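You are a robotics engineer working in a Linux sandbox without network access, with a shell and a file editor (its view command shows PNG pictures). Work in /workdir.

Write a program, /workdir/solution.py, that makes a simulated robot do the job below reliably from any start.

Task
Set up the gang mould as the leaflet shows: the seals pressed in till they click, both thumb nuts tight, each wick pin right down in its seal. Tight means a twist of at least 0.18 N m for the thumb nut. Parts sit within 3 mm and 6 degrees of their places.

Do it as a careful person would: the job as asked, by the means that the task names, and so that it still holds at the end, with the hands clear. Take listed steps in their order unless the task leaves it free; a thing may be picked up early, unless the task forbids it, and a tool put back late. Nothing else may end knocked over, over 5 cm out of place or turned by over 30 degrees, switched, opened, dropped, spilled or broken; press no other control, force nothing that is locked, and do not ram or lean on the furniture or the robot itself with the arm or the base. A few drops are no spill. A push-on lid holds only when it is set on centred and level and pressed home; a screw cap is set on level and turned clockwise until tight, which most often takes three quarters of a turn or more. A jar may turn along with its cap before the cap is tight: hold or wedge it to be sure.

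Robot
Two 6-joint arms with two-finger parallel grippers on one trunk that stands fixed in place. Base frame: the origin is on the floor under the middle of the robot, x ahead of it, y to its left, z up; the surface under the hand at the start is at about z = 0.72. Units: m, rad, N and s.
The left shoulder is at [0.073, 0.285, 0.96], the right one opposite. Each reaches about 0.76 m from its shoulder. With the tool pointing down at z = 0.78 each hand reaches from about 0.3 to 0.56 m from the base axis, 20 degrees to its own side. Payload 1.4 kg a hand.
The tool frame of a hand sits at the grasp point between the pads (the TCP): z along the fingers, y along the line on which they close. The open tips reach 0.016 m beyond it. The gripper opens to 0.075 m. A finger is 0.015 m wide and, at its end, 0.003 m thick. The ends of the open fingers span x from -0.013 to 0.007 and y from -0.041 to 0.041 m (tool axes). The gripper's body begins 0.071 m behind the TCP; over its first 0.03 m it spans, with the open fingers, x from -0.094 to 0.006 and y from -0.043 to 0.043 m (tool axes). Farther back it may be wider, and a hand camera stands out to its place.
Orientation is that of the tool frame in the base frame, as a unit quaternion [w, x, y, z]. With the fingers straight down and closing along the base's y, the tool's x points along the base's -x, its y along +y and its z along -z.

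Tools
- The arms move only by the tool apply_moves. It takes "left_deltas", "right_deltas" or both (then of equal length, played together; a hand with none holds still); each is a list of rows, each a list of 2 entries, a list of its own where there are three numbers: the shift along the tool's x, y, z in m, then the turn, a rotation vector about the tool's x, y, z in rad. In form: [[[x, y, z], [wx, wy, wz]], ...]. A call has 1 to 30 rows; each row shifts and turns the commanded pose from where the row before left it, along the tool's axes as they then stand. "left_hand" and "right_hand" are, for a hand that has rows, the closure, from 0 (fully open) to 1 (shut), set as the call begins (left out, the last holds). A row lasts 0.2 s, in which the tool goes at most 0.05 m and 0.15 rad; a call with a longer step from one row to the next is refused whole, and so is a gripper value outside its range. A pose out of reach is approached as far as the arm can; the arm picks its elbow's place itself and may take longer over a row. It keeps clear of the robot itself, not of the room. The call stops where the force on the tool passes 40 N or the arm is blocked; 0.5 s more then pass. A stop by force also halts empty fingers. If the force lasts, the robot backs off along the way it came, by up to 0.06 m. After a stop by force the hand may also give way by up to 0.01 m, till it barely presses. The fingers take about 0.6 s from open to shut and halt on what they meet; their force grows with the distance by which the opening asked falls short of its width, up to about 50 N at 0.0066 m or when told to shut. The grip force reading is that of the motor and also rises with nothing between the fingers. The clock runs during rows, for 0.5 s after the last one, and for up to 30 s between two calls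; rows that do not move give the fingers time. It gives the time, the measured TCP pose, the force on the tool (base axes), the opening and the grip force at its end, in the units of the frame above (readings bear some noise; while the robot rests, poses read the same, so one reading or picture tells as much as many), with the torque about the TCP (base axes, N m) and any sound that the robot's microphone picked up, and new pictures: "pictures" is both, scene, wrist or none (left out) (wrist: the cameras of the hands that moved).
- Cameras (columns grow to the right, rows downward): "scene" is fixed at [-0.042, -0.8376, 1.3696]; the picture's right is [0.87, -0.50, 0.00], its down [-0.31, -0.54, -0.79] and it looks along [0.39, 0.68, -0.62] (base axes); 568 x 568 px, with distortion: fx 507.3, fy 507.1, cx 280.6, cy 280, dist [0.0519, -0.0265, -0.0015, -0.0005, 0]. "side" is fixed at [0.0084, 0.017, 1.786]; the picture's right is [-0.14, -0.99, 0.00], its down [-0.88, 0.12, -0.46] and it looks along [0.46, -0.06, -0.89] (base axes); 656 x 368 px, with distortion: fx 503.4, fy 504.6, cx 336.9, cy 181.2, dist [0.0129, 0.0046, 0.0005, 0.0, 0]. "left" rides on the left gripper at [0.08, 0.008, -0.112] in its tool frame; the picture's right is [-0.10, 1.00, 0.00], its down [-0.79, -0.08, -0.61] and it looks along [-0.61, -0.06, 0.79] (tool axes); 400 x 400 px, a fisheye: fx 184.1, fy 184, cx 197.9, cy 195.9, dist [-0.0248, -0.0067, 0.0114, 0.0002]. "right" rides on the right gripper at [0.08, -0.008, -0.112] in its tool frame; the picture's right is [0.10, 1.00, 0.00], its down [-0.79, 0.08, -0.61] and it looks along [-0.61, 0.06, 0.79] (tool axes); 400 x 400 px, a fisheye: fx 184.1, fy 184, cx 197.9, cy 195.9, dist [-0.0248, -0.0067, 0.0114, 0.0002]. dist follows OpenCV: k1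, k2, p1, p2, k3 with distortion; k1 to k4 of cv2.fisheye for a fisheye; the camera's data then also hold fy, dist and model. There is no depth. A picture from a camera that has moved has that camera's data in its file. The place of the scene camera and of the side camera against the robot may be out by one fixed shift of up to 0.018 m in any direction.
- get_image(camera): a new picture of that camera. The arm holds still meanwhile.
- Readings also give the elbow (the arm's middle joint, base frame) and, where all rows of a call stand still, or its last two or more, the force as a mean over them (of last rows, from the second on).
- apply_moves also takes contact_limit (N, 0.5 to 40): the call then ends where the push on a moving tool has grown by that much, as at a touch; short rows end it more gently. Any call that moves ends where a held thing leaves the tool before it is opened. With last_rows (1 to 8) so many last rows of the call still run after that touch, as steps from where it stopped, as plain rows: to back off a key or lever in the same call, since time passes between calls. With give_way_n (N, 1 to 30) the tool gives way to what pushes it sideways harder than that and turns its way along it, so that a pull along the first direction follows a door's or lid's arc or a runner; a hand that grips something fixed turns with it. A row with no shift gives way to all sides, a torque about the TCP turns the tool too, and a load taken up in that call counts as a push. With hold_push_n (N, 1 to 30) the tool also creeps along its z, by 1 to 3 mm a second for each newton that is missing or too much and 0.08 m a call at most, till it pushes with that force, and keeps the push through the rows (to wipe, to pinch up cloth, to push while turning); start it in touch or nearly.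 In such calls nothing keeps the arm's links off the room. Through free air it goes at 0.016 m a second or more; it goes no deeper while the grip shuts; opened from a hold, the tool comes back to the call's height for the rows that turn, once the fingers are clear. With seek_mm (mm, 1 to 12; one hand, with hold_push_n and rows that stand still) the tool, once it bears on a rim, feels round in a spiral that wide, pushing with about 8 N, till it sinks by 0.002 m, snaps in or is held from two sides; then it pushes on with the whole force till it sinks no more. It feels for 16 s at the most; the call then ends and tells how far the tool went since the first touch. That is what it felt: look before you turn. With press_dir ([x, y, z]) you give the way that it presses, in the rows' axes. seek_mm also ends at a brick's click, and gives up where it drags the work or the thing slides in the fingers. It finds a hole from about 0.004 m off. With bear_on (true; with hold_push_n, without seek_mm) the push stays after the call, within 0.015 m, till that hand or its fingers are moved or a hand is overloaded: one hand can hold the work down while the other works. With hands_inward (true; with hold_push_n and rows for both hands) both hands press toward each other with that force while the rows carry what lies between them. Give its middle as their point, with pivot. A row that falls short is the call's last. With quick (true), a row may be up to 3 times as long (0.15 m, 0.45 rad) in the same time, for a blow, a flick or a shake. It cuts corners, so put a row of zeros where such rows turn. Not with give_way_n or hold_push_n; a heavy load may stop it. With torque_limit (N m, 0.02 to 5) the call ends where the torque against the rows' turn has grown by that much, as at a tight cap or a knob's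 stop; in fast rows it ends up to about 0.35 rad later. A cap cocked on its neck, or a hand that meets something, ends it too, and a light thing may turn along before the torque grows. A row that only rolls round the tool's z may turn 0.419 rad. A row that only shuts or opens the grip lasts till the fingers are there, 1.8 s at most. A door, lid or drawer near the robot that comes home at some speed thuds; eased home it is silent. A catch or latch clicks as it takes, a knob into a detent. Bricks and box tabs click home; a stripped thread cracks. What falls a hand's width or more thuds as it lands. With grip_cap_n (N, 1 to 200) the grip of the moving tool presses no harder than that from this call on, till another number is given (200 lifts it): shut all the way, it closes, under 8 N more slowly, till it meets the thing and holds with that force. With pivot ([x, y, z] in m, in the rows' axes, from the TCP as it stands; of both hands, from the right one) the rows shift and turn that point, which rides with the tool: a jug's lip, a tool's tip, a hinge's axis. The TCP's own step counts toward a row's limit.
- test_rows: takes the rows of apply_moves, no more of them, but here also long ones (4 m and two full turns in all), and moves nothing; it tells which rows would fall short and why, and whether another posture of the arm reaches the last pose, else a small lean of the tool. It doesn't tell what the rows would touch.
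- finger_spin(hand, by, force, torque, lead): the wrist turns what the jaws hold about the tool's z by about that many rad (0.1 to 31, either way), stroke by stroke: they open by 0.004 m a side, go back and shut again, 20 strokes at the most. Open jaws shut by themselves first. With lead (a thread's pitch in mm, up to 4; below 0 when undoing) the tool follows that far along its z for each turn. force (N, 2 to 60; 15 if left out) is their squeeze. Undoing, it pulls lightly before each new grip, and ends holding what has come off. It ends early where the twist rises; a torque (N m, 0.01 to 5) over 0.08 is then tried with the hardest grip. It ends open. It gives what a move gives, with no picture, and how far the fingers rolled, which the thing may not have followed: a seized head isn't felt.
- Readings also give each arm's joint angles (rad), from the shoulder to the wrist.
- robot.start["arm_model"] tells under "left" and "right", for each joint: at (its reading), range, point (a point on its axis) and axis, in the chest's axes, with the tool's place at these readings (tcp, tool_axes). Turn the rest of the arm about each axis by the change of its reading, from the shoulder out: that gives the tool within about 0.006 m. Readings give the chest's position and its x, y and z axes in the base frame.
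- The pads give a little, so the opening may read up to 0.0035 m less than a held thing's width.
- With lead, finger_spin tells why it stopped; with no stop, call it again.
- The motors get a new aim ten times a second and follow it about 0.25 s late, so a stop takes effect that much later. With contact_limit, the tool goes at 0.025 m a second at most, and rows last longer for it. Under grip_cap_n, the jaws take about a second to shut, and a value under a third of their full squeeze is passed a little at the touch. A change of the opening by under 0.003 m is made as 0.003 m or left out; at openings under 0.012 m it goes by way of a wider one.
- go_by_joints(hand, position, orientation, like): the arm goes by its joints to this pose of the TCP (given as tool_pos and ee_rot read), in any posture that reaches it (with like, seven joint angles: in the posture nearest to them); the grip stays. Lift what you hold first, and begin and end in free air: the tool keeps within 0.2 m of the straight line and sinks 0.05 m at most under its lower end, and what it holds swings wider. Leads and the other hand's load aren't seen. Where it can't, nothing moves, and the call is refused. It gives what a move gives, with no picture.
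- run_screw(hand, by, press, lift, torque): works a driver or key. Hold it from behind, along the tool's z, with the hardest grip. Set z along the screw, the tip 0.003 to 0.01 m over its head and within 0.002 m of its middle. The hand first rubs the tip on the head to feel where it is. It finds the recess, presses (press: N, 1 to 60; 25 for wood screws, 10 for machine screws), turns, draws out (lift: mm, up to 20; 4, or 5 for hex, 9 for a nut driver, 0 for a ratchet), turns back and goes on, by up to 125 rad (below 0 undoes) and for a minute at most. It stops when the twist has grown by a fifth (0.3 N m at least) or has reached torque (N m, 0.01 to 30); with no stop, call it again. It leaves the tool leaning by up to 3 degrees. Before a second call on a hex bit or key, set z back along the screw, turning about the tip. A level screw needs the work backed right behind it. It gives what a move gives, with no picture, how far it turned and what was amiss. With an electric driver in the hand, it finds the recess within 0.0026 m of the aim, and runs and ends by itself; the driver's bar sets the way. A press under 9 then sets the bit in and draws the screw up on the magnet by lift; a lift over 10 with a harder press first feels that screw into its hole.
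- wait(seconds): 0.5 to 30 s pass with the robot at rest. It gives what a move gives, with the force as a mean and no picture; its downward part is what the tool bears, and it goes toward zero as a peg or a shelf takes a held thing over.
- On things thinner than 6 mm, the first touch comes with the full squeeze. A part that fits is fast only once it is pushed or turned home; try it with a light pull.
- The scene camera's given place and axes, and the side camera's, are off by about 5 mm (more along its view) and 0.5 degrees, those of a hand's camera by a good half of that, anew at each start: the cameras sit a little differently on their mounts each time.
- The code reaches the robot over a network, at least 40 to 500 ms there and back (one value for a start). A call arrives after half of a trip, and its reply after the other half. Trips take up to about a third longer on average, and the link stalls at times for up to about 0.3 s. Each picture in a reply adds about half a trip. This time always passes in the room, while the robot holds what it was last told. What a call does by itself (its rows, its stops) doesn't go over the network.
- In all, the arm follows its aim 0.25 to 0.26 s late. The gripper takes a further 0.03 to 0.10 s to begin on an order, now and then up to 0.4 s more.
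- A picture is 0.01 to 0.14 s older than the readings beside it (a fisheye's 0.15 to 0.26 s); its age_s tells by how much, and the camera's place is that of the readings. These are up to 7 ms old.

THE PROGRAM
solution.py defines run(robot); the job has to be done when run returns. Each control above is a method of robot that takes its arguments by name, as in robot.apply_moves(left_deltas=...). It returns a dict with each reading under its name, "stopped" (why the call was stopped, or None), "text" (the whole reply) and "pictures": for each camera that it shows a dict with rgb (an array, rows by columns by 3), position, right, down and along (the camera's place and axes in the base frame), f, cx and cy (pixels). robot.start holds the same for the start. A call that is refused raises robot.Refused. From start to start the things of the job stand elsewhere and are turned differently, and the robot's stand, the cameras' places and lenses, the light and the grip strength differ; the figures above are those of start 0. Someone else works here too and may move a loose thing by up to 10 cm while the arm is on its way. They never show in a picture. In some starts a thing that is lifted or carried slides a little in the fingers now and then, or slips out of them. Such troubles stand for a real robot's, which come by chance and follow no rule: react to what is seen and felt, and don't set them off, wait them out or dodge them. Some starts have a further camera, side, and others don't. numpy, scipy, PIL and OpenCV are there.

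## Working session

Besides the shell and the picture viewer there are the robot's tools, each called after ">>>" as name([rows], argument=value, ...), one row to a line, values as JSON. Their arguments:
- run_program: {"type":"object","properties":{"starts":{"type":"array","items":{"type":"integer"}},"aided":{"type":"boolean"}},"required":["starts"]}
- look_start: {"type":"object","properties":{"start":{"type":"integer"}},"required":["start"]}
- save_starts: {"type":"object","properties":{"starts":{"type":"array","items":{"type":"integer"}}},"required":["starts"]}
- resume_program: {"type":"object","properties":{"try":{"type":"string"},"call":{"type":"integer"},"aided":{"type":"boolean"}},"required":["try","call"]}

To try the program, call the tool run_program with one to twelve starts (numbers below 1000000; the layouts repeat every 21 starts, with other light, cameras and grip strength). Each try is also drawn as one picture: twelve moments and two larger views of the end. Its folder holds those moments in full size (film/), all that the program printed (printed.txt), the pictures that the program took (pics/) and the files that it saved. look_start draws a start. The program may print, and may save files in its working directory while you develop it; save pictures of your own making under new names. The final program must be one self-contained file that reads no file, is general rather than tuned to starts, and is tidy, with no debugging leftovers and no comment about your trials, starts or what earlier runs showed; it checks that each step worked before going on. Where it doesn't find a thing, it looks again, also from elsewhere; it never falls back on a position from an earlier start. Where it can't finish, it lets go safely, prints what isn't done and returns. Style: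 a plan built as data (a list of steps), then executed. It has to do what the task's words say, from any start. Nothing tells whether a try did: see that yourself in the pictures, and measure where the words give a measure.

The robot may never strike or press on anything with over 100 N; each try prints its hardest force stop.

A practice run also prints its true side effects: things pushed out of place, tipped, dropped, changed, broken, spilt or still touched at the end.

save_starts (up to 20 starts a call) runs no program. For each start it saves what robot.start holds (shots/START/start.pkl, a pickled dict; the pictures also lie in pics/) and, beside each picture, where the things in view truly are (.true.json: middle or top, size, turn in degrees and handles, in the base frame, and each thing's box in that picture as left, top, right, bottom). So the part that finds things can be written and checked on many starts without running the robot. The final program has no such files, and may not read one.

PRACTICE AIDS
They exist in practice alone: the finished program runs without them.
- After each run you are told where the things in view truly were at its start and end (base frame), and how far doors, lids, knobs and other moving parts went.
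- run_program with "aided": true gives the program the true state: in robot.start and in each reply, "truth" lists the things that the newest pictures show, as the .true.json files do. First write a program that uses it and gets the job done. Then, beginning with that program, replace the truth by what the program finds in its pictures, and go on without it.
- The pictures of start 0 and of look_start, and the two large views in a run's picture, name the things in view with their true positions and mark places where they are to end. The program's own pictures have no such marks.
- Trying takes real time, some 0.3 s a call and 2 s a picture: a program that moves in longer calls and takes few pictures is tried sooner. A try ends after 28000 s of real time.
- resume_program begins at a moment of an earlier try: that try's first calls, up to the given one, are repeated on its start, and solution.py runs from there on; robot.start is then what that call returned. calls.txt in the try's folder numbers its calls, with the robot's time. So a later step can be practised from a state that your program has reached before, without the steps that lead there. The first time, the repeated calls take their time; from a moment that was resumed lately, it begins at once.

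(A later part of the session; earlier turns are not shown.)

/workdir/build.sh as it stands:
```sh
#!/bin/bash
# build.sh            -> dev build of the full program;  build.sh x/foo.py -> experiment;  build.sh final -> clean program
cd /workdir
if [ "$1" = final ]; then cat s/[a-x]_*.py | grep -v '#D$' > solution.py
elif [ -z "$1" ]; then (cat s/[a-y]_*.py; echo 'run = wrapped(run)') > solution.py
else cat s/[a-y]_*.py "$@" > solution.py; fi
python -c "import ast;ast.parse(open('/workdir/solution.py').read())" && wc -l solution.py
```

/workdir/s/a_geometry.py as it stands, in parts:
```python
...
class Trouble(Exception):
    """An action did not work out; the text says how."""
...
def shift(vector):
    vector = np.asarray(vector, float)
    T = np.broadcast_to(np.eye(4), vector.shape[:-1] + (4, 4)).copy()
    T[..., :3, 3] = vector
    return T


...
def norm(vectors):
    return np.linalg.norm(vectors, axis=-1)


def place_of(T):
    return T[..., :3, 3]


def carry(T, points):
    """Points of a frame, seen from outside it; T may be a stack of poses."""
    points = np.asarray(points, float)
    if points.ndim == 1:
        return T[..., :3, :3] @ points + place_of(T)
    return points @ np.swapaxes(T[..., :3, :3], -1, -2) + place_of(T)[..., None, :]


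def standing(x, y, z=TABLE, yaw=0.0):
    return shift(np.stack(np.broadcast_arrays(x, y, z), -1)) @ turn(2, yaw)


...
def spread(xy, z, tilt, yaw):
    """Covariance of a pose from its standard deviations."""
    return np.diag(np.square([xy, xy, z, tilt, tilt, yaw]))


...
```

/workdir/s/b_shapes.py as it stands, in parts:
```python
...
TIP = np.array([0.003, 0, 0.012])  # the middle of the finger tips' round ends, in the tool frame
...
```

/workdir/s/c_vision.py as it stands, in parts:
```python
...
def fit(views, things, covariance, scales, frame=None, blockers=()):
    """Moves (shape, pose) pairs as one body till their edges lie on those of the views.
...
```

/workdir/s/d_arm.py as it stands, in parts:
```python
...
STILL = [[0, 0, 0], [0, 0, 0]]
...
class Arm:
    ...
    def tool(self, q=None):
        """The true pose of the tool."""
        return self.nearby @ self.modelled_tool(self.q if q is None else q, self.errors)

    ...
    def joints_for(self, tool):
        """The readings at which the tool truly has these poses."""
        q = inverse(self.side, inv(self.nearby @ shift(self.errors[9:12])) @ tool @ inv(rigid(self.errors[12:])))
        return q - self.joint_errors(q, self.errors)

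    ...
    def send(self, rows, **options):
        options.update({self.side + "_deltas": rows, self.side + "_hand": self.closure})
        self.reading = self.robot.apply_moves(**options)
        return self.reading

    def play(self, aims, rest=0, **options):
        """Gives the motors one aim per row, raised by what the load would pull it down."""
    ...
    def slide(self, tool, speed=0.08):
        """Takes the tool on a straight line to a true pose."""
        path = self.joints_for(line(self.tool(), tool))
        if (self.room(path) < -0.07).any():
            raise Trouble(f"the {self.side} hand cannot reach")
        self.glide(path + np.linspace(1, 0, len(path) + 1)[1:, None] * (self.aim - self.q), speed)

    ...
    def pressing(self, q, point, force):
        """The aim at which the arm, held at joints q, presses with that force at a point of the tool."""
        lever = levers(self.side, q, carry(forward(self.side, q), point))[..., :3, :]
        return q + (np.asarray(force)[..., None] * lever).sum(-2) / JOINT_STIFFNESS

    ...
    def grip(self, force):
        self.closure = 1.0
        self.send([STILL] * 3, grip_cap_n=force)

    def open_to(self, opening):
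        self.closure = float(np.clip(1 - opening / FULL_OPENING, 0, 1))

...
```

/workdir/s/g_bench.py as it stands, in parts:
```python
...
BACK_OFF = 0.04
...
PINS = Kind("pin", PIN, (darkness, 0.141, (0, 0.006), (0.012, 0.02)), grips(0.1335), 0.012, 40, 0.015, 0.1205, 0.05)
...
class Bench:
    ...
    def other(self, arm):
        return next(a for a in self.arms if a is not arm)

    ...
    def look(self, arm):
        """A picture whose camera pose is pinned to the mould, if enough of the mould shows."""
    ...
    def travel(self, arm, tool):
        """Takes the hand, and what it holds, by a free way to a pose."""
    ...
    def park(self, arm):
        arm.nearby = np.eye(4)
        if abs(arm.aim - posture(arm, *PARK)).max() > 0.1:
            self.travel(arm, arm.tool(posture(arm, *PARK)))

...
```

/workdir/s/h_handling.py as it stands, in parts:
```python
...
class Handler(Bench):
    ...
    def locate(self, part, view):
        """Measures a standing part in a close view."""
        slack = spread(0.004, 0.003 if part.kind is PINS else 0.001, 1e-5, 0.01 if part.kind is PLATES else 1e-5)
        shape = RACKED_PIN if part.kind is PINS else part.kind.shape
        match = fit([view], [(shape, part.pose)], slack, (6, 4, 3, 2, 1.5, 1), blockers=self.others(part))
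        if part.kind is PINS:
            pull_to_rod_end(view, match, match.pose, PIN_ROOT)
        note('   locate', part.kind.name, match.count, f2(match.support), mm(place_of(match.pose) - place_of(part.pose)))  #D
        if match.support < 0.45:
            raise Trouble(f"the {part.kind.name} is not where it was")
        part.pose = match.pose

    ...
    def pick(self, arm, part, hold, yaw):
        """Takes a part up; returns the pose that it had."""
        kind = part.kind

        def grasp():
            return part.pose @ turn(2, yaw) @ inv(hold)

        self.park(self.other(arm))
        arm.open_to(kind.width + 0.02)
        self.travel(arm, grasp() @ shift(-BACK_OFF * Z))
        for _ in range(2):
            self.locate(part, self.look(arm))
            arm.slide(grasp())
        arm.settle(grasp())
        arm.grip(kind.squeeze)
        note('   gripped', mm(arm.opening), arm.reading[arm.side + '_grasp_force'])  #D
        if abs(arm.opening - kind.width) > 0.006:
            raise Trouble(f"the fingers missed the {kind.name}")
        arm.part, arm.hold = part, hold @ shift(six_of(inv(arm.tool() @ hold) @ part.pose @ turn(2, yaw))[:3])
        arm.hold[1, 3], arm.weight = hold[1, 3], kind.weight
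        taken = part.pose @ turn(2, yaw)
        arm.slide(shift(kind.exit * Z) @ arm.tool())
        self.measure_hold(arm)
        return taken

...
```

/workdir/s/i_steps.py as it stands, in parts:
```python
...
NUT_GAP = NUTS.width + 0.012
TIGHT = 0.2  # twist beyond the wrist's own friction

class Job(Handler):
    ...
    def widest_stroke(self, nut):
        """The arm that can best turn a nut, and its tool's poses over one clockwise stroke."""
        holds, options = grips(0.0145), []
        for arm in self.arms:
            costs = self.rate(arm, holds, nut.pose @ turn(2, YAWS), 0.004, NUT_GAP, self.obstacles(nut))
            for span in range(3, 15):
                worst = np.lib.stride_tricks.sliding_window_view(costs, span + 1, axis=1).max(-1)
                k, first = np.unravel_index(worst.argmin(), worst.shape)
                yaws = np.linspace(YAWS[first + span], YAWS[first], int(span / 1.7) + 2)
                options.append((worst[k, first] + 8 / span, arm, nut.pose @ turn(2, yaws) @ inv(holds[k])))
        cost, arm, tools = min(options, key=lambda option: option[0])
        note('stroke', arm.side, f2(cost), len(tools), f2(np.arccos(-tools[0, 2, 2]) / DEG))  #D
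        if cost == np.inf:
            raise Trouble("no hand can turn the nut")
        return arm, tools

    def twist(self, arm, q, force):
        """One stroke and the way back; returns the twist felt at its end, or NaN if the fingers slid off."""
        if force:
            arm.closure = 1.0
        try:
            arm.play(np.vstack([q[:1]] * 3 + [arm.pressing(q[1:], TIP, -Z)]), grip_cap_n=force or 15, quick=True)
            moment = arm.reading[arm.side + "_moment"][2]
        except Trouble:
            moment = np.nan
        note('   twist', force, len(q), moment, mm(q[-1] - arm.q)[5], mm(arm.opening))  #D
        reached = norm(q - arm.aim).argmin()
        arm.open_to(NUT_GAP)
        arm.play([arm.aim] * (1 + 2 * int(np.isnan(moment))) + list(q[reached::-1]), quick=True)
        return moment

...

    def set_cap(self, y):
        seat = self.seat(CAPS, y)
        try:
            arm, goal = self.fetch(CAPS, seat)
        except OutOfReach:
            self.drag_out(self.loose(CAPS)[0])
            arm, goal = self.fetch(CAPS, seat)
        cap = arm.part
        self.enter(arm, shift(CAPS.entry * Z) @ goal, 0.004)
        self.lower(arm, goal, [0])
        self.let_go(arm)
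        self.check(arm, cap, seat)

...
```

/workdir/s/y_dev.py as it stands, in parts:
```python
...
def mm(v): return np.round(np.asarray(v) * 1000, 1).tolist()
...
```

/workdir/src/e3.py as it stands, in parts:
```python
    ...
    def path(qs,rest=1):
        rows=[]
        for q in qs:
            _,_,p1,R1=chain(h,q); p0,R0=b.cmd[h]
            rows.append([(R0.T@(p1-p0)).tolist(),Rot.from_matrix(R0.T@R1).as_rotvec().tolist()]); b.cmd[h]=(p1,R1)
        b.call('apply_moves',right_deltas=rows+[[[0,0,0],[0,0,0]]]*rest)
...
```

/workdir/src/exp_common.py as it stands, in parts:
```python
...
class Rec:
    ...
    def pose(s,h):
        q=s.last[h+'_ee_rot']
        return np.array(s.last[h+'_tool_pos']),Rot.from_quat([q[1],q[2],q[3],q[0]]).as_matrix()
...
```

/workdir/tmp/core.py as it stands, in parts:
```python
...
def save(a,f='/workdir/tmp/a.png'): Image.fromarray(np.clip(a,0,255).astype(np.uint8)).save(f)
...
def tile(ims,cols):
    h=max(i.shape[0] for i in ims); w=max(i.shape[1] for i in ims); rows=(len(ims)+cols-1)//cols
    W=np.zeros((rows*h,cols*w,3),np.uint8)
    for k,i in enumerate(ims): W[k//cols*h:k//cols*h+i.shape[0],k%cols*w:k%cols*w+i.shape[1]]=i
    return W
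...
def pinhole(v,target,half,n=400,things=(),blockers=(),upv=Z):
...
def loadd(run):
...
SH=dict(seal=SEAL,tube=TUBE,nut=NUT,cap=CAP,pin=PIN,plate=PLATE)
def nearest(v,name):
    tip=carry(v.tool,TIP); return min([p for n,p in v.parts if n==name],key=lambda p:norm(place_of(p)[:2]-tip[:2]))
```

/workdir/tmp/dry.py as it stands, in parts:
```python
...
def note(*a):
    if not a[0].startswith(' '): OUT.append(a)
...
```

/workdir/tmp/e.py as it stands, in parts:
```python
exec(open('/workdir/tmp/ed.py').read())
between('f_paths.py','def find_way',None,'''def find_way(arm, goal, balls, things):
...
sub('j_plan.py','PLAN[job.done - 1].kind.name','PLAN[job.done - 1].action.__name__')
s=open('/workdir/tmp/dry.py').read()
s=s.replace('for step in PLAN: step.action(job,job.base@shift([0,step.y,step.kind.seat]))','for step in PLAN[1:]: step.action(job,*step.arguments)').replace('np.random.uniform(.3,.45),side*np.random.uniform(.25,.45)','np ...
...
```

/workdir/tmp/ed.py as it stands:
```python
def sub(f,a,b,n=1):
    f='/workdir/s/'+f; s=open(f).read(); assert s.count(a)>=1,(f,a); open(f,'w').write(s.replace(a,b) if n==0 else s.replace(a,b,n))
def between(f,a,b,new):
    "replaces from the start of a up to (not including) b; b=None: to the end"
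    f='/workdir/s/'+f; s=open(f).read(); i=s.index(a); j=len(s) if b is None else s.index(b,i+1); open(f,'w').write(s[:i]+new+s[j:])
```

```bash
cd /workdir && cat tmp/core.py; cat tmp/dry.py; cat tmp/tr.py
```

```text
import glob,pickle,sys,os,json,time
for _f in sorted(glob.glob('/workdir/s/[a-x]_*.py')): exec(compile(open(_f).read(),_f,'exec'))
from PIL import Image
def note(*a): pass
def f2(v): return np.round(np.asarray(v, float), 2).tolist()
def mm(v): return np.round(np.asarray(v) * 1000, 1).tolist()
np.set_printoptions(precision=4,suppress=True,linewidth=200)
def save(a,f='/workdir/tmp/a.png'): Image.fromarray(np.clip(a,0,255).astype(np.uint8)).save(f)
def up(a,k): return cv2.resize(a,None,fx=k,fy=k,interpolation=cv2.INTER_CUBIC)
def tile(ims,cols):
    h=max(i.shape[0] for i in ims); w=max(i.shape[1] for i in ims); rows=(len(ims)+cols-1)//cols
    W=np.zeros((rows*h,cols*w,3),np.uint8)
    for k,i in enumerate(ims): W[k//cols*h:k//cols*h+i.shape[0],k%cols*w:k%cols*w+i.shape[1]]=i
    return W
def read_q(r,side):
    w,x,y,z=r[side+'_ee_rot']; T=shift(r[side+'_tool_pos']); T[:3,:3]=Rotation.from_quat([x,y,z,w]).as_matrix(); return inverse(side,T)
def views_of(run,skip=1):
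    out=[];last={}
    for e in pickle.load(open(run+'/log.pkl','rb'))[:]:
        r=e[2]; last={**last,**r}
        if skip: skip-=1; continue
        for n,p in r.get('pictures',{}).items():
            if n in SHOULDER: out.append(View(p,n,read_q(last,n),last[n+'_gripper_width']))
    return out
def pinhole(v,target,half,n=400,things=(),blockers=(),upv=Z):
    "upright pinhole crop around a point, with model edges drawn"
    z=np.array(target,float)-v.eye; d=norm(z); z/=d; x=np.cross(z,upv); x/=norm(x); y=np.cross(z,x)
    t=half/d*np.linspace(-1,1,n)
    im=np.clip(cv2.remap(v.rgb,v.project(v.eye+z+t[None,:,None]*x+t[:,None,None]*y).astype(np.float32),None,cv2.INTER_LANCZOS4),0,255)
    for shape,pose in things:
        P=visible_edges(v,shape,pose,blockers)[0]-v.eye
        for u in (np.c_[P@x,P@y]/(P@z)[:,None]/(half/d)+1)*(n-1)/2:
            if np.all(abs(u)<1e4): cv2.circle(im,(int(round(u[0]*16)),int(round(u[1]*16))),14,(0,255,255),-1,cv2.LINE_AA,4)
    return im
def loadv(run):
    D,plate,base=pickle.load(open(run+'/views.pkl','rb')); V=[]
    for d in D: v=object.__new__(View); v.__dict__=d; V.append(v)
    return V,plate,base
def truths(s):
    out={}
    for f in glob.glob('/workdir/shots/%d/pics/*.true.json'%(s%21)):
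        T=json.load(open(f)); T=T['things'] if isinstance(T,dict) else T
        for t in T: out[(t['name'],tuple(t['centre']))]=t
    return list(out.values())
def gauge(s,plate):
    t=[t for t in truths(s) if t['name']=='clamp plate'][0]
    return plate@inv(standing(*t['centre'][:2],PLATE_REST,(t['yaw']+90)*DEG))
def loadd(run):
    out={}
    if os.path.exists(run+'/dev.pkl'): rows=pickle.load(open(run+'/dev.pkl','rb'))
    else:
        rows=[]; f=open(run+'/views.pk','rb')
        while f.peek(1):
            r=pickle.load(f)
            for k in ('rgb','clear'): r[1][k]=cv2.imdecode(r[1][k],-1)
            rows.append(r)
    for n,d,mount,parts,base in rows:
        v=object.__new__(View); v.__dict__=d; v.mount=mount; v.parts=parts; v.base=base; v.tool=v.pose@inv(mount); out[n]=v
    return out
SH=dict(seal=SEAL,tube=TUBE,nut=NUT,cap=CAP,pin=PIN,plate=PLATE)
def nearest(v,name):
    tip=carry(v.tool,TIP); return min([p for n,p in v.parts if n==name],key=lambda p:norm(place_of(p)[:2]-tip[:2]))
# dry run of the plan on true layouts with an ideal arm and blind (always agreeing) vision: dry.py layout...
import sys,pickle,os,glob,json,time,numpy as np
src=open('/workdir/solution.py').read(); log=pickle.load(open('/workdir/runs/007_start9/log.pkl','rb')); D='/workdir/tmp/rp%s'%sys.argv[1]; os.makedirs(D,exist_ok=True); os.chdir(D)
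exec(src)
def fit(views,things,cov,scales,frame=None,blockers=()): return Match(things[0][1] if frame is None else frame,cov.copy(),100,1.)
def sight(*a,**k): return None
def pull_to_rod_end(*a): return True
def keep_view(v): pass
def checkpoint(*a): pass
View.mask_hand=lambda *a:None
def note(*a):
    if not a[0].startswith(' '): OUT.append(a)
def truths(s):
    out={}
    for f in glob.glob('/workdir/shots/%d/pics/*.true.json'%(s%21)):
        for t in json.load(open(f))['things']: out[(t['name'],tuple(t['centre']))]=t
    return list(out.values())
class Fake:
    class Refused(Exception): pass
    n=0
    start=dict(log[36][2]); last=dict(start); pics={**log[35][2]['pictures'],**[e for e in log[1:] if 'left' in e[2].get('pictures',{})][0][2]['pictures']}
    def __getattr__(s,name):
        def f(**kw):
            r=dict(s.last); r['stopped']=None; r['text']='heard: snap'; s.n+=1
            for h in SHOULDER:
                if h+'_deltas' in kw:
                    arm=sys._getframe(1).f_locals['self']; T=forward(h,arm.command); k=3 if kw.get('quick') else 1
                    for row in kw[h+'_deltas']: assert norm(row[0])<=.05*k and norm(row[1])<=.15*k,row
                    frames=[]; fr=sys._getframe(1)
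                    while fr: frames.append(fr); fr=fr.f_back
                    names=[f.f_code.co_name for f in frames]
                    if names[1]=='play' and 'press' not in names:
                        T=forward(h,np.array(frames[2].f_locals['q'] if 'wiggle' in names else frames[1].f_locals['aims'][-1])); x,y,z,w=Rotation.from_matrix(T[:3,:3]).as_quat(); r[h+'_ee_rot']=[w,x,y,z]; r[h+'_tool_pos']=place_of(T)
                    r['pictures']=s.pics; r['clock']+=.2*len(kw[h+'_deltas'])+.5
                    if 'twist' in names and 'force' in frames[names.index('twist')].f_locals: r[h+'_moment']=[0,0,.4*(frames[names.index('twist')].f_locals['force']>0)]
                    if arm.closure<1: r[h+'_gripper_width']=.075*(1-arm.closure)
                    elif 'grip' in names: r[h+'_gripper_width']=[f.f_locals['kind'].width for f in frames if 'kind' in f.f_locals][0]
            s.last=r; return r
        return f
import signal
def alarm(*a): raise KeyError("timeout "+"".join(traceback.format_stack()[-7:-1]))
signal.signal(signal.SIGALRM,alarm)
for s in map(int,sys.argv[1:]):
    signal.alarm(70); np.random.seed(s)
    OUT=[]; t0=time.time(); robot=Fake(); job=Job(robot); T=truths(s); K={'tip seal':SEALS,'mould tube':TUBES,'centring cap':CAPS}
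    for a in job.arms:
        a.errors=0*a.errors; a.aim=a.command=posture(a,*PARK); a.play([a.aim])
    p=[t for t in T if t['name']=='clamp plate'][0]['centre']; job.rest=standing(*p[:2],PLATE_REST); job.base=standing(p[0]+.135,p[1]); job.rack=job.base@shift([.085,-.3,0])
    job.leaflet=job.base@shift([.13 if s==0 else .105,0,0])@LEAFLET_LEAN
    job.parts=[Part(PLATES,job.rest)]+[Part(PINS,job.rack@shift([0,y,.004])) for y in RACK_HOLES]+[Part(K[t['name']],standing(*t['centre'][:2])) for t in T if t['name'] in K]
    for kind,n,side in ((SEALS,4,1),(TUBES,4,1),(CAPS,4,-1),(NUTS,2,-1)):
        while sum(q.kind is kind for q in job.parts)<n:
            xy=np.array([np.random.uniform(.28,.5),side*np.random.uniform(.2,.5)])
            if min(sh.distance(carry(inv(ps),[*xy,.73])) for sh,ps in job.obstacles())>.05: job.parts.append(Part(kind,standing(*xy)))
    try:
        for step in PLAN[1:]: step.action(job,*step.arguments)
    except Exception as e: OUT.append(("FAIL",step.text,str(e),[f.name for f in traceback.extract_tb(e.__traceback__)][1:]))
    line_=[]
    for o in OUT:
        if o[0]=='move': line_.append('%s%s%.1f/%d%s'%(o[1][0],o[2][0].upper(),o[3][0],o[3][1],'' if o[5] is True else '>'))
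        elif o[0]!='stroke': line_.append(str(o))
    print(s,round(robot.last['clock']),round(time.time()-t0),' '.join(line_),flush=True)
import pickle,sys,numpy as np
run=sys.argv[1]; name=sys.argv[2]; a,b=int(sys.argv[3]),int(sys.argv[4])
L=pickle.load(open(run+'/log.pkl','rb'))
for i in range(a,b):
    n,kw,r=L[i]
    side='left' if 'left_deltas' in kw else 'right'
    T=r.get('truth') or []
    p=np.array(r[side+'_tool_pos'])
    c=[t for t in T if name in t['name']]
    s=''
    if c:
        t=min(c,key=lambda t:np.linalg.norm(np.array(t['centre'])-p)); s=str({k:t[k] for k in t if k in('centre','tilt','foot_top_z')})
    print(i,round(r['clock'],1),len(kw.get(side+'_deltas',[])),kw.get('pictures',''),p.tolist(),r[side+'_wrist_force'],s)
```

```bash
cd /workdir && cat > tmp/v1.py <<'E'
exec(open('/workdir/tmp/core.py').read())
ims=[]
for s,calls,name in ((2,(40,47),'seal'),(31,(45,49),'seal'),(3,(65,),'seal'),(28,(64,),'nut')):
    D=loadd('runs/020_start%d'%s)
    for c in calls:
        v=D[c]; p=nearest(v,name)
        ims.append(pinhole(v,carry(p,[0,0,.01]),.035 if len(calls)>1 else .1,400,[(SH[name],p)]))
save(tile(ims,3))
E
python tmp/v1.py
```

```text
(no output)
```

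View /workdir/tmp/a.png

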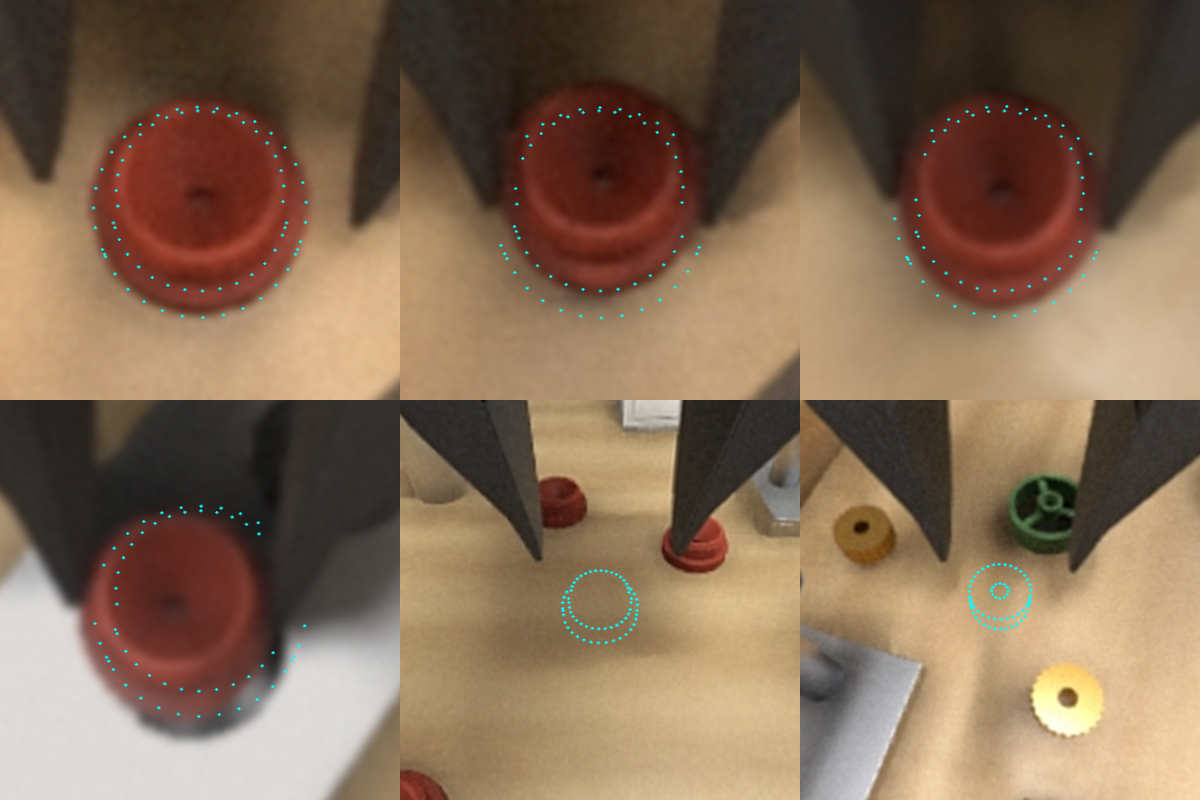

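```bash
cd /workdir && cat s/a_geometry.py | sed -n 1,75p; cat > tmp/v2.py <<'E'
exec(open('/workdir/tmp/core.py').read())
import re
for run in sorted(glob.glob('runs/01[89]_*')+glob.glob('runs/020_*')):
    if not os.path.exists(run+'/views.pk'): continue
    D=loadd(run); L=[l for l in open(run+'/notes.txt') if not l.startswith('   !')]
    for i,l in enumerate(L):
        if l.startswith('move') and i+6<len(L):
            name=l.split()[1]
            looks=[(int(x.split()[1]),'None' not in x) for x in L[i+1:i+6] if x.startswith('   look')][:2]
            g=[x for x in L[i+1:i+9] if 'gripped' in x]; h=[x for x in L[i+1:i+12] if x.startswith('   hold')]
            if len(looks)<2 or name in('pin','plate') or not g: continue
            V=[D[c] for c,_ in looks]; p=nearest(V[1],name); p=standing(*place_of(p)[:2])
            z=[]
            for vs in ([V[0]],[V[1]],V):
                m=fit(vs,[(SH[name],p)],spread(.004,.004,1e-5,1e-5),(6,4,3,2,1.5,1)); z.append((round(1000*(m.pose[2,3]-.72),1),round(m.support,2)))
            print(run[5:],name,l.split()[2][0],[int(k) for _,k in looks],z,g[0].split()[1],h and h[0].split('] [')[1].split(',')[2])
E
python tmp/v2.py
```

```text
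"""Sets up the gang mould: seals, tubes, clamp plate, thumb nuts, caps and wick pins.

Each hand first calibrates its camera against its own fingers, and its arm against the plate and the base.
Every part is then found in pictures, picked up, measured in the hand, steered into its place and checked.
Poses are 4x4 matrices in the base frame; units are m, rad and N.
"""
from dataclasses import dataclass, field
from itertools import product

import cv2
import numpy as np
from scipy.ndimage import gaussian_filter1d
from scipy.spatial.transform import Rotation

# ---------------------------------------------------------------- geometry

X, Y, Z = np.eye(3)
MM = 0.001
DEG = np.pi / 180
TABLE = 0.72


class Trouble(Exception):
    """An action did not work out; the text says how."""


class OutOfReach(Trouble):
    """No hand can get at a part."""


def turn(axis, angle):
    """Rotation about axis 0, 1 or 2, for one angle or an array of them."""
    angle = np.asarray(angle, float)
    T = np.broadcast_to(np.eye(4), angle.shape + (4, 4)).copy()
    i, j = (axis + 1) % 3, (axis + 2) % 3
    T[..., i, i] = T[..., j, j] = np.cos(angle)
    T[..., j, i] = np.sin(angle)
    T[..., i, j] = -np.sin(angle)
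    return T


def shift(vector):
    vector = np.asarray(vector, float)
    T = np.broadcast_to(np.eye(4), vector.shape[:-1] + (4, 4)).copy()
    T[..., :3, 3] = vector
    return T


def rigid(six):
    """The pose that a shift and a rotation vector stand for."""
    six = np.array(six, float)
    T = shift(six[..., :3])
    T[..., :3, :3] = Rotation.from_rotvec(six[..., 3:]).as_matrix()
    return T


def six_of(T):
    return np.concatenate([T[..., :3, 3], Rotation.from_matrix(T[..., :3, :3]).as_rotvec()], -1)


inv = np.linalg.inv


def norm(vectors):
    return np.linalg.norm(vectors, axis=-1)


def place_of(T):
    return T[..., :3, 3]


def carry(T, points):
    """Points of a frame, seen from outside it; T may be a stack of poses."""
    points = np.asarray(points, float)
    if points.ndim == 1:
018_start10 seal l [1, 1] [(np.float64(-0.8), np.float64(0.89)), (np.float64(0.5), np.float64(0.87)), (np.float64(0.5), np.float64(0.89))] 27.7  -0.2
018_start10 seal l [1, 1] [(np.float64(1.2), np.float64(0.82)), (np.float64(1.8), np.float64(0.85)), (np.float64(2.1), np.float64(0.77))] 28.1  0.4
018_start10 tube r [1, 1] [(np.float64(0.7), np.float64(0.86)), (np.float64(2.2), np.float64(0.86)), (np.float64(2.1), np.float64(0.85))] 36.7  -0.4
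018_start10 tube l [1, 1] [(np.float64(-2.2), np.float64(0.85)), (np.float64(-0.6), np.float64(0.87)), (np.float64(-2.1), np.float64(0.54))] 36.9  -0.5
018_start10 tube r [1, 1] [(np.float64(2.5), np.float64(0.87)), (np.float64(2.3), np.float64(0.86)), (np.float64(2.4), np.float64(0.86))] 36.4  -0.3
018_start10 tube l [0, 0] [(np.float64(-4.3), np.float64(0.89)), (np.float64(-4.8), np.float64(0.85)), (np.float64(-4.6), np.float64(0.85))] 37.3  -0.4
018_start10 tube l [1, 1] [(np.float64(0.6), np.float64(0.83)), (np.float64(-0.4), np.float64(0.87)), (np.float64(-0.3), np.float64(0.84))] 36.4  -0.9
018_start2 seal r [0, 0] [(np.float64(3.1), np.float64(0.65)), (np.float64(5.5), np.float64(0.74)), (np.float64(5.9), np.float64(0.67))] 28.3  -1.6
018_start2 seal l [1, 1] [(np.float64(-1.4), np.float64(0.79)), (np.float64(0.1), np.float64(0.79)), (np.float64(-0.0), np.float64(0.66))] 28.5  0.2
018_start2 seal l [1, 1] [(np.float64(-1.5), np.float64(0.82)), (np.float64(0.7), np.float64(0.85)), (np.float64(-1.8), np.float64(0.7))] 28.3  0.5
018_start2 seal l [1, 1] [(np.float64(-1.8), np.float64(0.78)), (np.float64(-1.0), np.float64(0.8)), (np.float64(-1.1), np.float64(0.76))] 28.3  0.5
018_start2 tube l [0, 0] [(np.float64(-0.4), np.float64(0.77)), (np.float64(-0.5), np.float64(0.79)), (np.float64(-0.5), np.float64(0.77))] 36.8  -0.2
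018_start3 seal l [1, 1] [(np.float64(-0.6), np.float64(0.65)), (np.float64(0.4), np.float64(0.61)), (np.float64(-0.1), np.float64(0.64))] 27.6  -1.2
018_start3 seal l [1, 1] [(np.float64(-1.1), np.float64(0.85)), (np.float64(1.3), np.float64(0.87)), (np.float64(1.1), np.float64(0.63))] 28.8  -0.4
018_start3 seal l [0, 0] [(np.float64(1.8), np.float64(0.8)), (np.float64(2.1), np.float64(0.81)), (np.float64(2.5), np.float64(0.8))] 28.2  -0.1
018_start3 tube r [1, 1] [(np.float64(1.9), np.float64(0.71)), (np.float64(2.0), np.float64(0.76)), (np.float64(2.2), np.float64(0.73))] 37.2  -0.7
018_start3 tube l [1, 1] [(np.float64(3.2), np.float64(0.87)), (np.float64(4.2), np.float64(0.87)), (np.float64(3.7), np.float64(0.82))] 36.0  0.2
018_start9 seal l [0, 0] [(np.float64(-0.5), np.float64(0.9)), (np.float64(-0.1), np.float64(0.85)), (np.float64(0.2), np.float64(0.85))] 28.5  0.2
018_start9 seal l [1, 1] [(np.float64(-2.0), np.float64(0.84)), (np.float64(-1.2), np.float64(0.84)), (np.float64(-1.0), np.float64(0.83))] 28.3  -1.1
018_start9 tube r [1, 1] [(np.float64(1.5), np.float64(0.93)), (np.float64(0.9), np.float64(0.81)), (np.float64(1.2), np.float64(0.82))] 36.3  -0.8
018_start9 tube l [1, 1] [(np.float64(1.8), np.float64(0.86)), (np.float64(1.5), np.float64(0.91)), (np.float64(1.5), np.float64(0.88))] 36.3  -0.2
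020_start10 nut r [1, 1] [(np.float64(0.2), np.float64(0.87)), (np.float64(0.8), np.float64(0.85)), (np.float64(0.3), np.float64(0.81))] 29.3  0.0
020_start10 nut r [1, 1] [(np.float64(1.2), np.float64(0.89)), (np.float64(0.7), np.float64(0.83)), (np.float64(0.7), np.float64(0.84))] 29.0  0.2
020_start2 seal r [0, 0] [(np.float64(2.9), np.float64(0.61)), (np.float64(4.9), np.float64(0.67)), (np.float64(4.2), np.float64(0.62))] 33.8  0.2
020_start22 nut r [1, 1] [(np.float64(-0.0), np.float64(0.89)), (np.float64(-0.6), np.float64(0.85)), (np.float64(-0.3), np.float64(0.88))] 28.9  0.4
020_start22 nut r [1, 1] [(np.float64(0.6), np.float64(0.88)), (np.float64(0.4), np.float64(0.75)), (np.float64(0.6), np.float64(0.83))] 28.9  -0.2
020_start25 seal r [1, 1] [(np.float64(0.4), np.float64(0.89)), (np.float64(0.7), np.float64(0.85)), (np.float64(0.6), np.float64(0.88))] 27.7  -1.8
020_start25 seal l [1, 1] [(np.float64(-1.0), np.float64(0.84)), (np.float64(-0.1), np.float64(0.85)), (np.float64(0.1), np.float64(0.83))] 27.7  0.2
020_start25 tube l [1, 1] [(np.float64(-0.4), np.float64(0.84)), (np.float64(-0.7), np.float64(0.87)), (np.float64(-0.7), np.float64(0.85))] 36.5  0.2
020_start25 tube l [1, 1] [(np.float64(0.8), np.float64(0.78)), (np.float64(0.9), np.float64(0.75)), (np.float64(1.0), np.float64(0.72))] 36.4  0.1
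020_start25 cap r [1, 1] [(np.float64(0.3), np.float64(0.91)), (np.float64(0.7), np.float64(0.92)), (np.float64(0.5), np.float64(0.91))] 43.9  -0.2
020_start25 cap r [1, 1] [(np.float64(-0.8), np.float64(0.91)), (np.float64(-0.5), np.float64(0.89)), (np.float64(-0.4), np.float64(0.9))] 44.6  -0.2
020_start3 seal l [1, 1] [(np.float64(-0.6), np.float64(0.61)), (np.float64(0.2), np.float64(0.6)), (np.float64(-0.0), np.float64(0.59))] 27.6  -0.2
020_start31 seal r [0, 0] [(np.float64(1.0), np.float64(0.51)), (np.float64(2.6), np.float64(0.56)), (np.float64(1.8), np.float64(0.52))] 34.6  -1.7
020_start9 nut r [1, 1] [(np.float64(1.7), np.float64(0.97)), (np.float64(0.0), np.float64(0.91)), (np.float64(0.3), np.float64(0.95))] 28.3  0.5
020_start9 nut r [1, 1] [(np.float64(-0.1), np.float64(0.89)), (np.float64(0.1), np.float64(0.82)), (np.float64(-0.0), np.float64(0.82))] 29.5  -0.1
```

```bash
cd /workdir && for s in 9 10 22; do echo "=== $s"; grep -E 'twist|wrench|stroke|== ck|seen' runs/020_start$s/notes.txt | awk '/twist/{printf "%s ", $4; next}{print ""; print}' | cut -c1-170 | grep -v '^$'; done; grep '^   !' runs/020_start22/notes.txt | cut -d' ' -f6- | sed 's/[0-9.]\+/N/g' | sort | uniq -c | sort -rn | head -12 | cut -c1-260
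```

```text
=== 9
== ck 36 t 64.3 survey
  seen plate 176 0.98 [0.7, -0.8, -0.4, -0.2, 6.6, 0.0]
== ck 62 t 124.7 lay_plate
stroke right 0.75 10 5.0
0.05 0.11 0.03 0.1 0.07 
  wrench 30 0.15 ran at 48 [0.01, -0.1, -0.02] [0.13, -0.02, 0.09] [29.1, 28.9] 26.4
  wrench 200 0.25 ran at 48 [0.03, 0.03, 0.01] [0.04, 0.35, 0.03] [28.9, 28.9] 54.7
0.06 0.08 0.06 0.1 0.1 0.06 0.11 0.07 0.06 0.08 0.21 
  wrench 30 0.2 the right arm stopped: stopped in row 4 (right hand): the torque grew by the amount asked; the commanded pose is now the measured one at 8 [0.02, 0.05, 0.
  wrench 30 0.25 the right arm stopped: stopped in row 3 (right hand): the torque grew by the amount asked; the commanded pose is now the measured one at 4 [0.02, -0.08, 
  wrench 200 0.25 the right arm stopped: stopped in row 3 (right hand): the torque grew by the amount asked; the commanded pose is now the measured one at 4 [0.01, -0.08,
  wrench 200 0.3 the right arm stopped: stopped in row 3 (right hand): the torque grew by the amount asked; the commanded pose is now the measured one at 4 [-0.07, 0.12, 
  wrench 30 0 [(0.24, -39, 28.5), (0.4, -55, 28.3), (0.41, -65, 28.3), (0.59, -72, 28.3), (0.53, -74, 28.5), (0.42, -71, 28.7), (0.38, -66, 28.9), (0.4, -62, 29.1)] at 21
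  wrench 200 0 [(0.28, -48, 28.7), (0.18, -51, 28.5), (0.24, -50, 28.3), (0.31, -61, 28.1), (0.54, -76, 28.1), (0.57, -88, 28.1), (0.67, -100, 28.1), (0.65, -104, 28.1), 
  seen nut 67 0.58 [0.9, -0.5, 0.3, -10.7, -11.7, -0.0]
== ck 172 t 377.6 fasten_nut
stroke left 0.79 10 5.0
0.07 0.09 0.09 0.09 0.06 
  wrench 30 0.15 ran at 48 [0.01, -0.04, -0.01] [0.05, -0.08, 0.08] [28.9, 28.9] 26.7
  wrench 200 0.25 ran at 48 [0.09, 0.04, 0.01] [-0.1, -0.01, 0.06] [28.9, 28.9] 54.7
0.05 0.1 0.13 0.07 0.1 0.05 0.11 0.14 0.14 0.12 0.23 
  wrench 30 0.2 the left arm stopped: stopped in row 11 (left hand): the torque grew by the amount asked; the commanded pose is now the measured one at 32 [-0.1, -0.18, 0
  wrench 30 0.25 the left arm stopped: stopped in row 3 (left hand): the torque grew by the amount asked; the commanded pose is now the measured one at 4 [-0.08, -0.12, -
  wrench 200 0.25 the left arm stopped: stopped in row 3 (left hand): the torque grew by the amount asked; the commanded pose is now the measured one at 4 [0.08, 0.2, -0.
  wrench 200 0.3 the left arm stopped: stopped in row 3 (left hand): the torque grew by the amount asked; the commanded pose is now the measured one at 4 [0.05, 0.11, -0.
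  wrench 30 0 [(0.08, -35, 28.7), (0.36, -37, 28.5), (0.32, -54, 28.5), (0.36, -60, 28.5), (0.59, -75, 28.5), (0.44, -80, 28.5), (0.46, -77, 28.9), (0.31, -65, 29.1)] at 
  wrench 200 0 [(0.29, -54, 28.9), (0.28, -59, 28.7), (0.22, -47, 28.3), (0.23, -58, 28.1), (0.46, -59, 27.9), (0.57, -80, 28.1), (0.58, -97, 28.1), (0.78, -96, 28.1), (0
  seen nut 66 0.74 [-0.2, -0.9, 1.5, 15.6, -3.0, 0.0]
== ck 286 t 647.1 fasten_nut
=== 10
== ck 36 t 63.3 survey
  seen plate 142 0.92 [0.8, -0.2, -0.4, -5.9, 5.9, -0.0]
== ck 62 t 125.3 lay_plate
stroke right 1.19 9 25.0
0.03 0.11 0.11 0.12 0.1 
  wrench 30 0.15 ran at 48 [-0.11, -0.08, -0.04] [0.04, -0.01, 0.11] [29.2, 29.2] 27.7
  wrench 200 0.25 ran at 48 [-0.13, -0.37, -0.03] [-0.1, -0.06, 0.07] [28.1, 28.1] 58.9
0.11 0.11 0.13 0.05 0.08 0.11 0.1 0.11 0.08 0.12 0.09 0.1 0.09 0.15 
  wrench 30 0.2 the right arm stopped: stopped in row 3 (right hand): the torque grew by the amount asked; the commanded pose is now the measured one at 8 [-0.07, 0.01, -
  wrench 30 0.25 the right arm stopped: stopped in row 4 (right hand): the torque grew by the amount asked; the commanded pose is now the measured one at 12 [-0.05, -0.1,
  wrench 200 0.25 the right arm stopped: stopped in row 3 (right hand): the torque grew by the amount asked; the commanded pose is now the measured one at 8 [-0.05, -0.24
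  wrench 200 0.3 the right arm stopped: stopped in row 3 (right hand): the torque grew by the amount asked; the commanded pose is now the measured one at 8 [-0.05, -0.29,
  wrench 30 0 [(0.13, -19, 29.0), (-0.01, -15, 28.6), (0.3, -29, 28.4), (0.29, -39, 28.3), (0.3, -53, 28.4), (0.39, -57, 28.4), (0.39, -51, 28.6), (0.34, -52, 28.8)] at 2
  wrench 200 0 [(0.19, -31, 28.8), (0.22, -37, 28.6), (0.09, -24, 28.3), (0.38, -35, 28.1), (0.33, -45, 28.1), (0.43, -58, 28.1), (0.63, -60, 28.1), (0.62, -71, 28.1), (0
  seen nut 67 0.6 [0.5, 0.1, 0.1, 0.7, 4.4, 0.0]
== ck 178 t 396.6 fasten_nut
stroke left 1.63 7 35.0
0.1 0.1 0.1 0.12 0.11 
  wrench 30 0.15 ran at 48 [-0.1, 0.06, -0.05] [-0.12, 0.2, 0.07] [28.8, 28.6] 27.4
  wrench 200 0.25 ran at 48 [-0.06, -0.03, -0.08] [-0.17, 0.15, 0.11] [29.0, 29.0] 59.0
0.1 0.11 0.15 0.08 0.05 0.15 0.09 0.12 0.11 0.09 0.09 0.08 0.06 0.07 0.07 0.12 0.06 0.14 0.05 0.1 0.14 0.14 nan 
  wrench 30 0.2 the left arm stopped: stopped in row 5 (left hand): the torque grew by the amount asked; the commanded pose is now the measured one at 12 [-0.15, -0.02, 0
  wrench 30 0.25 the left arm stopped: stopped in row 5 (left hand): the torque grew by the amount asked; the commanded pose is now the measured one at 12 [-0.04, -0.06, 
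  wrench 200 0.25 the left arm stopped: stopped in row 3 (left hand): the torque grew by the amount asked; the commanded pose is now the measured one at 4 [-0.04, 0.01, -
  wrench 200 0.3 the left arm stopped: stopped in row 3 (left hand): the torque grew by the amount asked; the commanded pose is now the measured one at 4 [-0.05, 0.08, -0
  wrench 30 0 [(0.21, -33, 29.2), (0.18, -32, 29.2), (0.09, -32, 29.2), (0.18, -30, 29.0), (0.09, -25, 28.4), (0.22, -35, 28.4), (0.23, -49, 28.4), (0.38, -46, 28.4)] at 
  wrench 200 0 [(0.29, -46, 29.0), (0.51, -56, 29.0), (0.53, -60, 29.0), (0.38, -65, 29.0), (0.26, -52, 28.8), (0.1, -32, 28.4), (0.29, -38, 28.1), (0.39, -50, 28.1), (0.
  seen nut 67 0.66 [-0.6, -0.7, 0.6, -1.3, -4.5, -0.0]
== ck 313 t 715.1 fasten_nut
=== 22
== ck 36 t 54.6 survey
  seen plate 181 0.99 [0.3, 0.8, -0.6, -3.5, -5.3, -0.0]
== ck 63 t 110.8 lay_plate
stroke right 0.72 10 0.0
0.09 0.11 0.08 0.08 0.08 
  wrench 30 0.15 ran at 48 [0.06, 0.0, -0.04] [0.05, 0.16, 0.06] [28.9, 28.5] 31.5
  wrench 200 0.25 ran at 48 [0.0, 0.06, -0.02] [0.04, 0.13, 0.08] [28.9, 29.3] 52.7
0.13 0.14 0.05 0.13 0.1 -0.03 0.13 0.13 0.08 0.11 0.08 nan 
  wrench 30 0.2 the right arm stopped: stopped in row 4 (right hand): the torque grew by the amount asked; the commanded pose is now the measured one at 8 [0.01, -0.12, 0
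  wrench 30 0.25 the right arm stopped: stopped in row 4 (right hand): the torque grew by the amount asked; the commanded pose is now the measured one at 8 [-0.04, -0.02,
  wrench 200 0.25 the right arm stopped: stopped in row 4 (right hand): the torque grew by the amount asked; the commanded pose is now the measured one at 8 [0.05, -0.13,
  wrench 200 0.3 the right arm stopped: stopped in row 5 (right hand): the torque grew by the amount asked; the commanded pose is now the measured one at 12 [0.01, 0.02, 
  wrench 30 0 [(0.24, -25, 28.9), (0.11, -23, 28.9), (0.06, -28, 28.5), (0.22, -35, 28.5), (0.2, -48, 28.5), (0.34, -60, 28.5), (0.37, -64, 28.5), (0.26, -57, 28.9)] at 2
  wrench 200 0 [(0.2, -42, 28.9), (0.23, -46, 28.9), (0.18, -38, 28.5), (0.16, -33, 28.5), (0.21, -45, 28.1), (0.32, -57, 28.1), (0.61, -65, 28.1), (0.52, -72, 28.1), (0.
  seen nut 66 0.65 [0.1, 0.4, 0.3, 22.7, 14.7, 0.0]
== ck 175 t 352.7 fasten_nut
stroke left 0.71 10 0.0
0.04 0.11 0.07 0.09 0.1 
  wrench 30 0.15 ran at 48 [0.03, 0.04, -0.02] [0.01, 0.04, 0.04] [29.3, 29.3] 26.4
  wrench 200 0.25 ran at 48 [0.03, 0.05, -0.06] [-0.13, -0.18, -0.04] [28.5, 28.5] 52.6
0.09 0.1 0.15 0.12 0.1 0.1 0.1 0.12 0.08 0.1 0.2 
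  wrench 30 0.2 the left arm stopped: stopped in row 7 (left hand): the torque grew by the amount asked; the commanded pose is now the measured one at 20 [-0.09, -0.17, 0
  wrench 30 0.25 the left arm stopped: stopped in row 8 (left hand): the torque grew by the amount asked; the commanded pose is now the measured one at 24 [0.12, 0.18, -0
  wrench 200 0.25 the left arm stopped: stopped in row 3 (left hand): the torque grew by the amount asked; the commanded pose is now the measured one at 0 [0.18, 0.29, -0
  wrench 200 0.3 the left arm stopped: stopped in row 3 (left hand): the torque grew by the amount asked; the commanded pose is now the measured one at 0 [-0.01, -0.01, 0
  wrench 30 0 [(0.26, -40, 28.5), (0.3, -44, 28.5), (0.29, -45, 28.9), (0.29, -38, 28.9), (0.25, -38, 29.3), (0.21, -36, 29.3), (0.18, -26, 28.9), (0.12, -22, 28.9)] at 2
  wrench 200 0 [(0.36, -43, 28.5), (0.53, -60, 28.5), (0.58, -66, 28.5), (0.54, -79, 28.5), (0.55, -83, 28.5), (0.69, -83, 28.5), (0.56, -71, 28.9), (0.53, -64, 28.9), (0
  seen nut 66 0.77 [0.7, -0.9, 0.6, 15.1, -5.2, -0.0]
== ck 285 t 589.7 fasten_nut
      4 stopped in row N (right hand): the torque grew by the amount asked; the commanded pose is now the measured one
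      4 stopped in row N (left hand): the torque grew by the amount asked; the commanded pose is now the measured one
      1 stopped in row N (right hand): the held thing left the tool; the commanded pose is now the measured one
```

```bash
cd /workdir && cat > tmp/e1.py <<'E'
exec(open('/workdir/tmp/ed.py').read())
f='/workdir/s/i_steps.py'
sub(f,'TIGHT = 0.2  # twist beyond the wrist\'s own friction','TIGHT = 0.25  # twist beyond the wrist\'s own friction')
sub(f,'int(span / 1.7) + 2)','4 * int(span / 1.7) + 5)')
t=open(f).read()
a=t.index('    def twist(self'); b=t.index('    def set_cap(self')
t=t[:a]+'''    def twist(self, arm, q, wait, **options):
        """One stroke with the fingers shut, and the way back with them open; returns the readings at its end."""
        arm.closure = 1.0
        with suppress(Trouble):
            arm.play(np.vstack([q[:1]] * wait + [arm.pressing(q[1:], TIP, -Z)]), **options)
        reading, reached = arm.reading, norm(q - arm.aim).argmin()
        note('   twist', options, len(q), reading[arm.side + "_moment"][2], reached, mm(arm.opening))  #D
        arm.open_to(NUT_GAP)
        arm.play([arm.aim] * (3 if reading["stopped"] else 1) + list(q[reached::-1]), quick=True)
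        return reading

    def holds_out(self, arm, q, force):
        """Whether the nut stops a slow stroke with the twist that it needs."""
        arm.grip(force)
        arm.send([STILL] * 2)
        return "torque grew" in (self.twist(arm, q, 0, torque_limit=TIGHT)["stopped"] or "")

    def tighten(self, nut):
        """Runs a nut down its stud with quick strokes till it stops two firm ones; returns the arm that did it."""
        arm, tools = self.widest_stroke(nut)
        self.park(self.other(arm))
        arm.open_to(NUT_GAP)
        self.travel(arm, tools[0] @ shift(-BACK_OFF * Z))
        for _ in range(2):
            self.look(arm)
            arm.slide(tools[0])
        q, moments, force = arm.joints_for(tools), [], 30
        for number in range(1, 1400 // len(q)):
            reading = self.twist(arm, q[::4], 3, grip_cap_n=15, quick=True)
            moments.append(reading[arm.side + "_moment"][2])
            if reading["stopped"] or moments[-1] > np.median(moments) + 0.06 or number % 9 == 0:
                if self.holds_out(arm, q[:13], force) and self.holds_out(arm, q[:13], force):
                    arm.slide(arm.tool() @ shift(-BACK_OFF * Z))
                    return arm
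                force += 3
        raise Trouble("the nut does not go tight")

'''+t[b:]
open(f,'w').write(t)
sub('/workdir/s/a_geometry.py','from dataclasses import','from contextlib import suppress\nfrom dataclasses import')
f='/workdir/s/h_handling.py'
sub(f,'spread(0.004, 0.003 if part.kind is PINS else 0.001, 1e-5,','spread(0.004, 0.003, 1e-5,')
sub(f,'if abs(arm.opening - kind.width) > 0.006:','if not -0.006 < arm.opening - kind.width < 0.002:')
f='/workdir/tmp/dry.py'
t=open(f).read()
a=t.index("                    if 'twist' in names"); b=t.index("                    if arm.closure<1")
t=t[:a]+"                    if 'torque_limit' in kw: r['stopped']='the torque grew'\n"+t[b:]
t=t.replace("elif 'grip' in names:","elif 'grip' in names and 'pick' in names:")
open(f,'w').write(t)
E
python tmp/e1.py && ./build.sh && python tmp/dry.py 3 9; grep -h gripped runs/018_start10/notes.txt runs/019*/notes.txt runs/020_start25/notes.txt | awk '{printf "%s ",$2}'; nproc; free -g | head -2; df -h /workdir | tail -1
```

```text
28.6 27.9 27.7 28.1 36.7 36.9 36.4 37.3 36.4 55.6 28.8 28.6 44.3 44.3 43.6 44.5 11.7 11.7 11.5 11.9 27.7 27.7 36.5 36.4 55.6 43.9 44.6 11.7 2
               total        used        free      shared  buff/cache   available
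Mem:               3           0           3           0           0           3
/dev/vda        252G  3.0G   79G   4% /Traceback (most recent call last):
  File "/workdir/tmp/e1.py", line 3, in <module>
    sub(f,'TIGHT = 0.2  # twist beyond the wrist\'s own friction','TIGHT = 0.25  # twist beyond the wrist\'s own friction')
    ~~~^^^^^^^^^^^^^^^^^^^^^^^^^^^^^^^^^^^^^^^^^^^^^^^^^^^^^^^^^^^^^^^^^^^^^^^^^^^^^^^^^^^^^^^^^^^^^^^^^^^^^^^^^^^^^^^^^^^^
  File "<string>", line 2, in sub
FileNotFoundError: [Errno 2] No such file or directory: '/workdir/s//workdir/s/i_steps.py'
```

```bash
cd /workdir && cat tmp/ed.py; sed -i "s#f='/workdir/s/i_steps.py'#f='i_steps.py'#; s#f='/workdir/s/h_handling.py'#f='h_handling.py'#; s#sub('/workdir/s/a_geometry.py'#sub('a_geometry.py'#" tmp/e1.py && python - <<'E'
t=open('/workdir/tmp/e1.py').read()
t=t.replace("t=open(f).read()\na=t.index('    def twist","f='/workdir/s/'+f; t=open(f).read()\na=t.index('    def twist")
open('/workdir/tmp/e1.py','w').write(t)
E
python tmp/e1.py && ./build.sh && python tmp/dry.py 3 9
```

```text
def sub(f,a,b,n=1):
    f='/workdir/s/'+f; s=open(f).read(); assert s.count(a)>=1,(f,a); open(f,'w').write(s.replace(a,b) if n==0 else s.replace(a,b,n))
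def between(f,a,b,new):
    "replaces from the start of a up to (not including) b; b=None: to the end"
    f='/workdir/s/'+f; s=open(f).read(); i=s.index(a); j=len(s) if b is None else s.index(b,i+1); open(f,'w').write(s[:i]+new+s[j:])
1741 solution.py
3 828 22 sL1.1/20 sL0.5/15 sL0.4/0 sL0.4/5 tR0.2/10 tL0.5/20 tL0.3/15 tL1.4/35 pL0.5/15 nR0.2/10 nR1.7/40 cL0.6/20 cR0.8/25 cR0.6/20 cR0.5/10 pR2.0/45 pR1.5/35 pR1.1/30 pR0.8/25
9 875 27 sR0.2/5 sL0.6/20 sL0.5/15 sL0.4/0 tR1.0/30 tL0.7/25 tL0.5/20 tL1.7/40 pR0.4/10 nR0.1/5 nR1.4/35 cL0.4/15 cR0.6/20 cR0.7/10 ('drag', [1.21, 35.0, 0.0, -10.0], [560.0, -312.0, 724.0], [[76.0, -19.0, 0.0], [55.0, -140.0, 0.0], [-45.0, -150.0, 0.0]]) cR0.3/10 pR1.6/40 pR1.1/30 pR0.8/25 pR0.7/25
```

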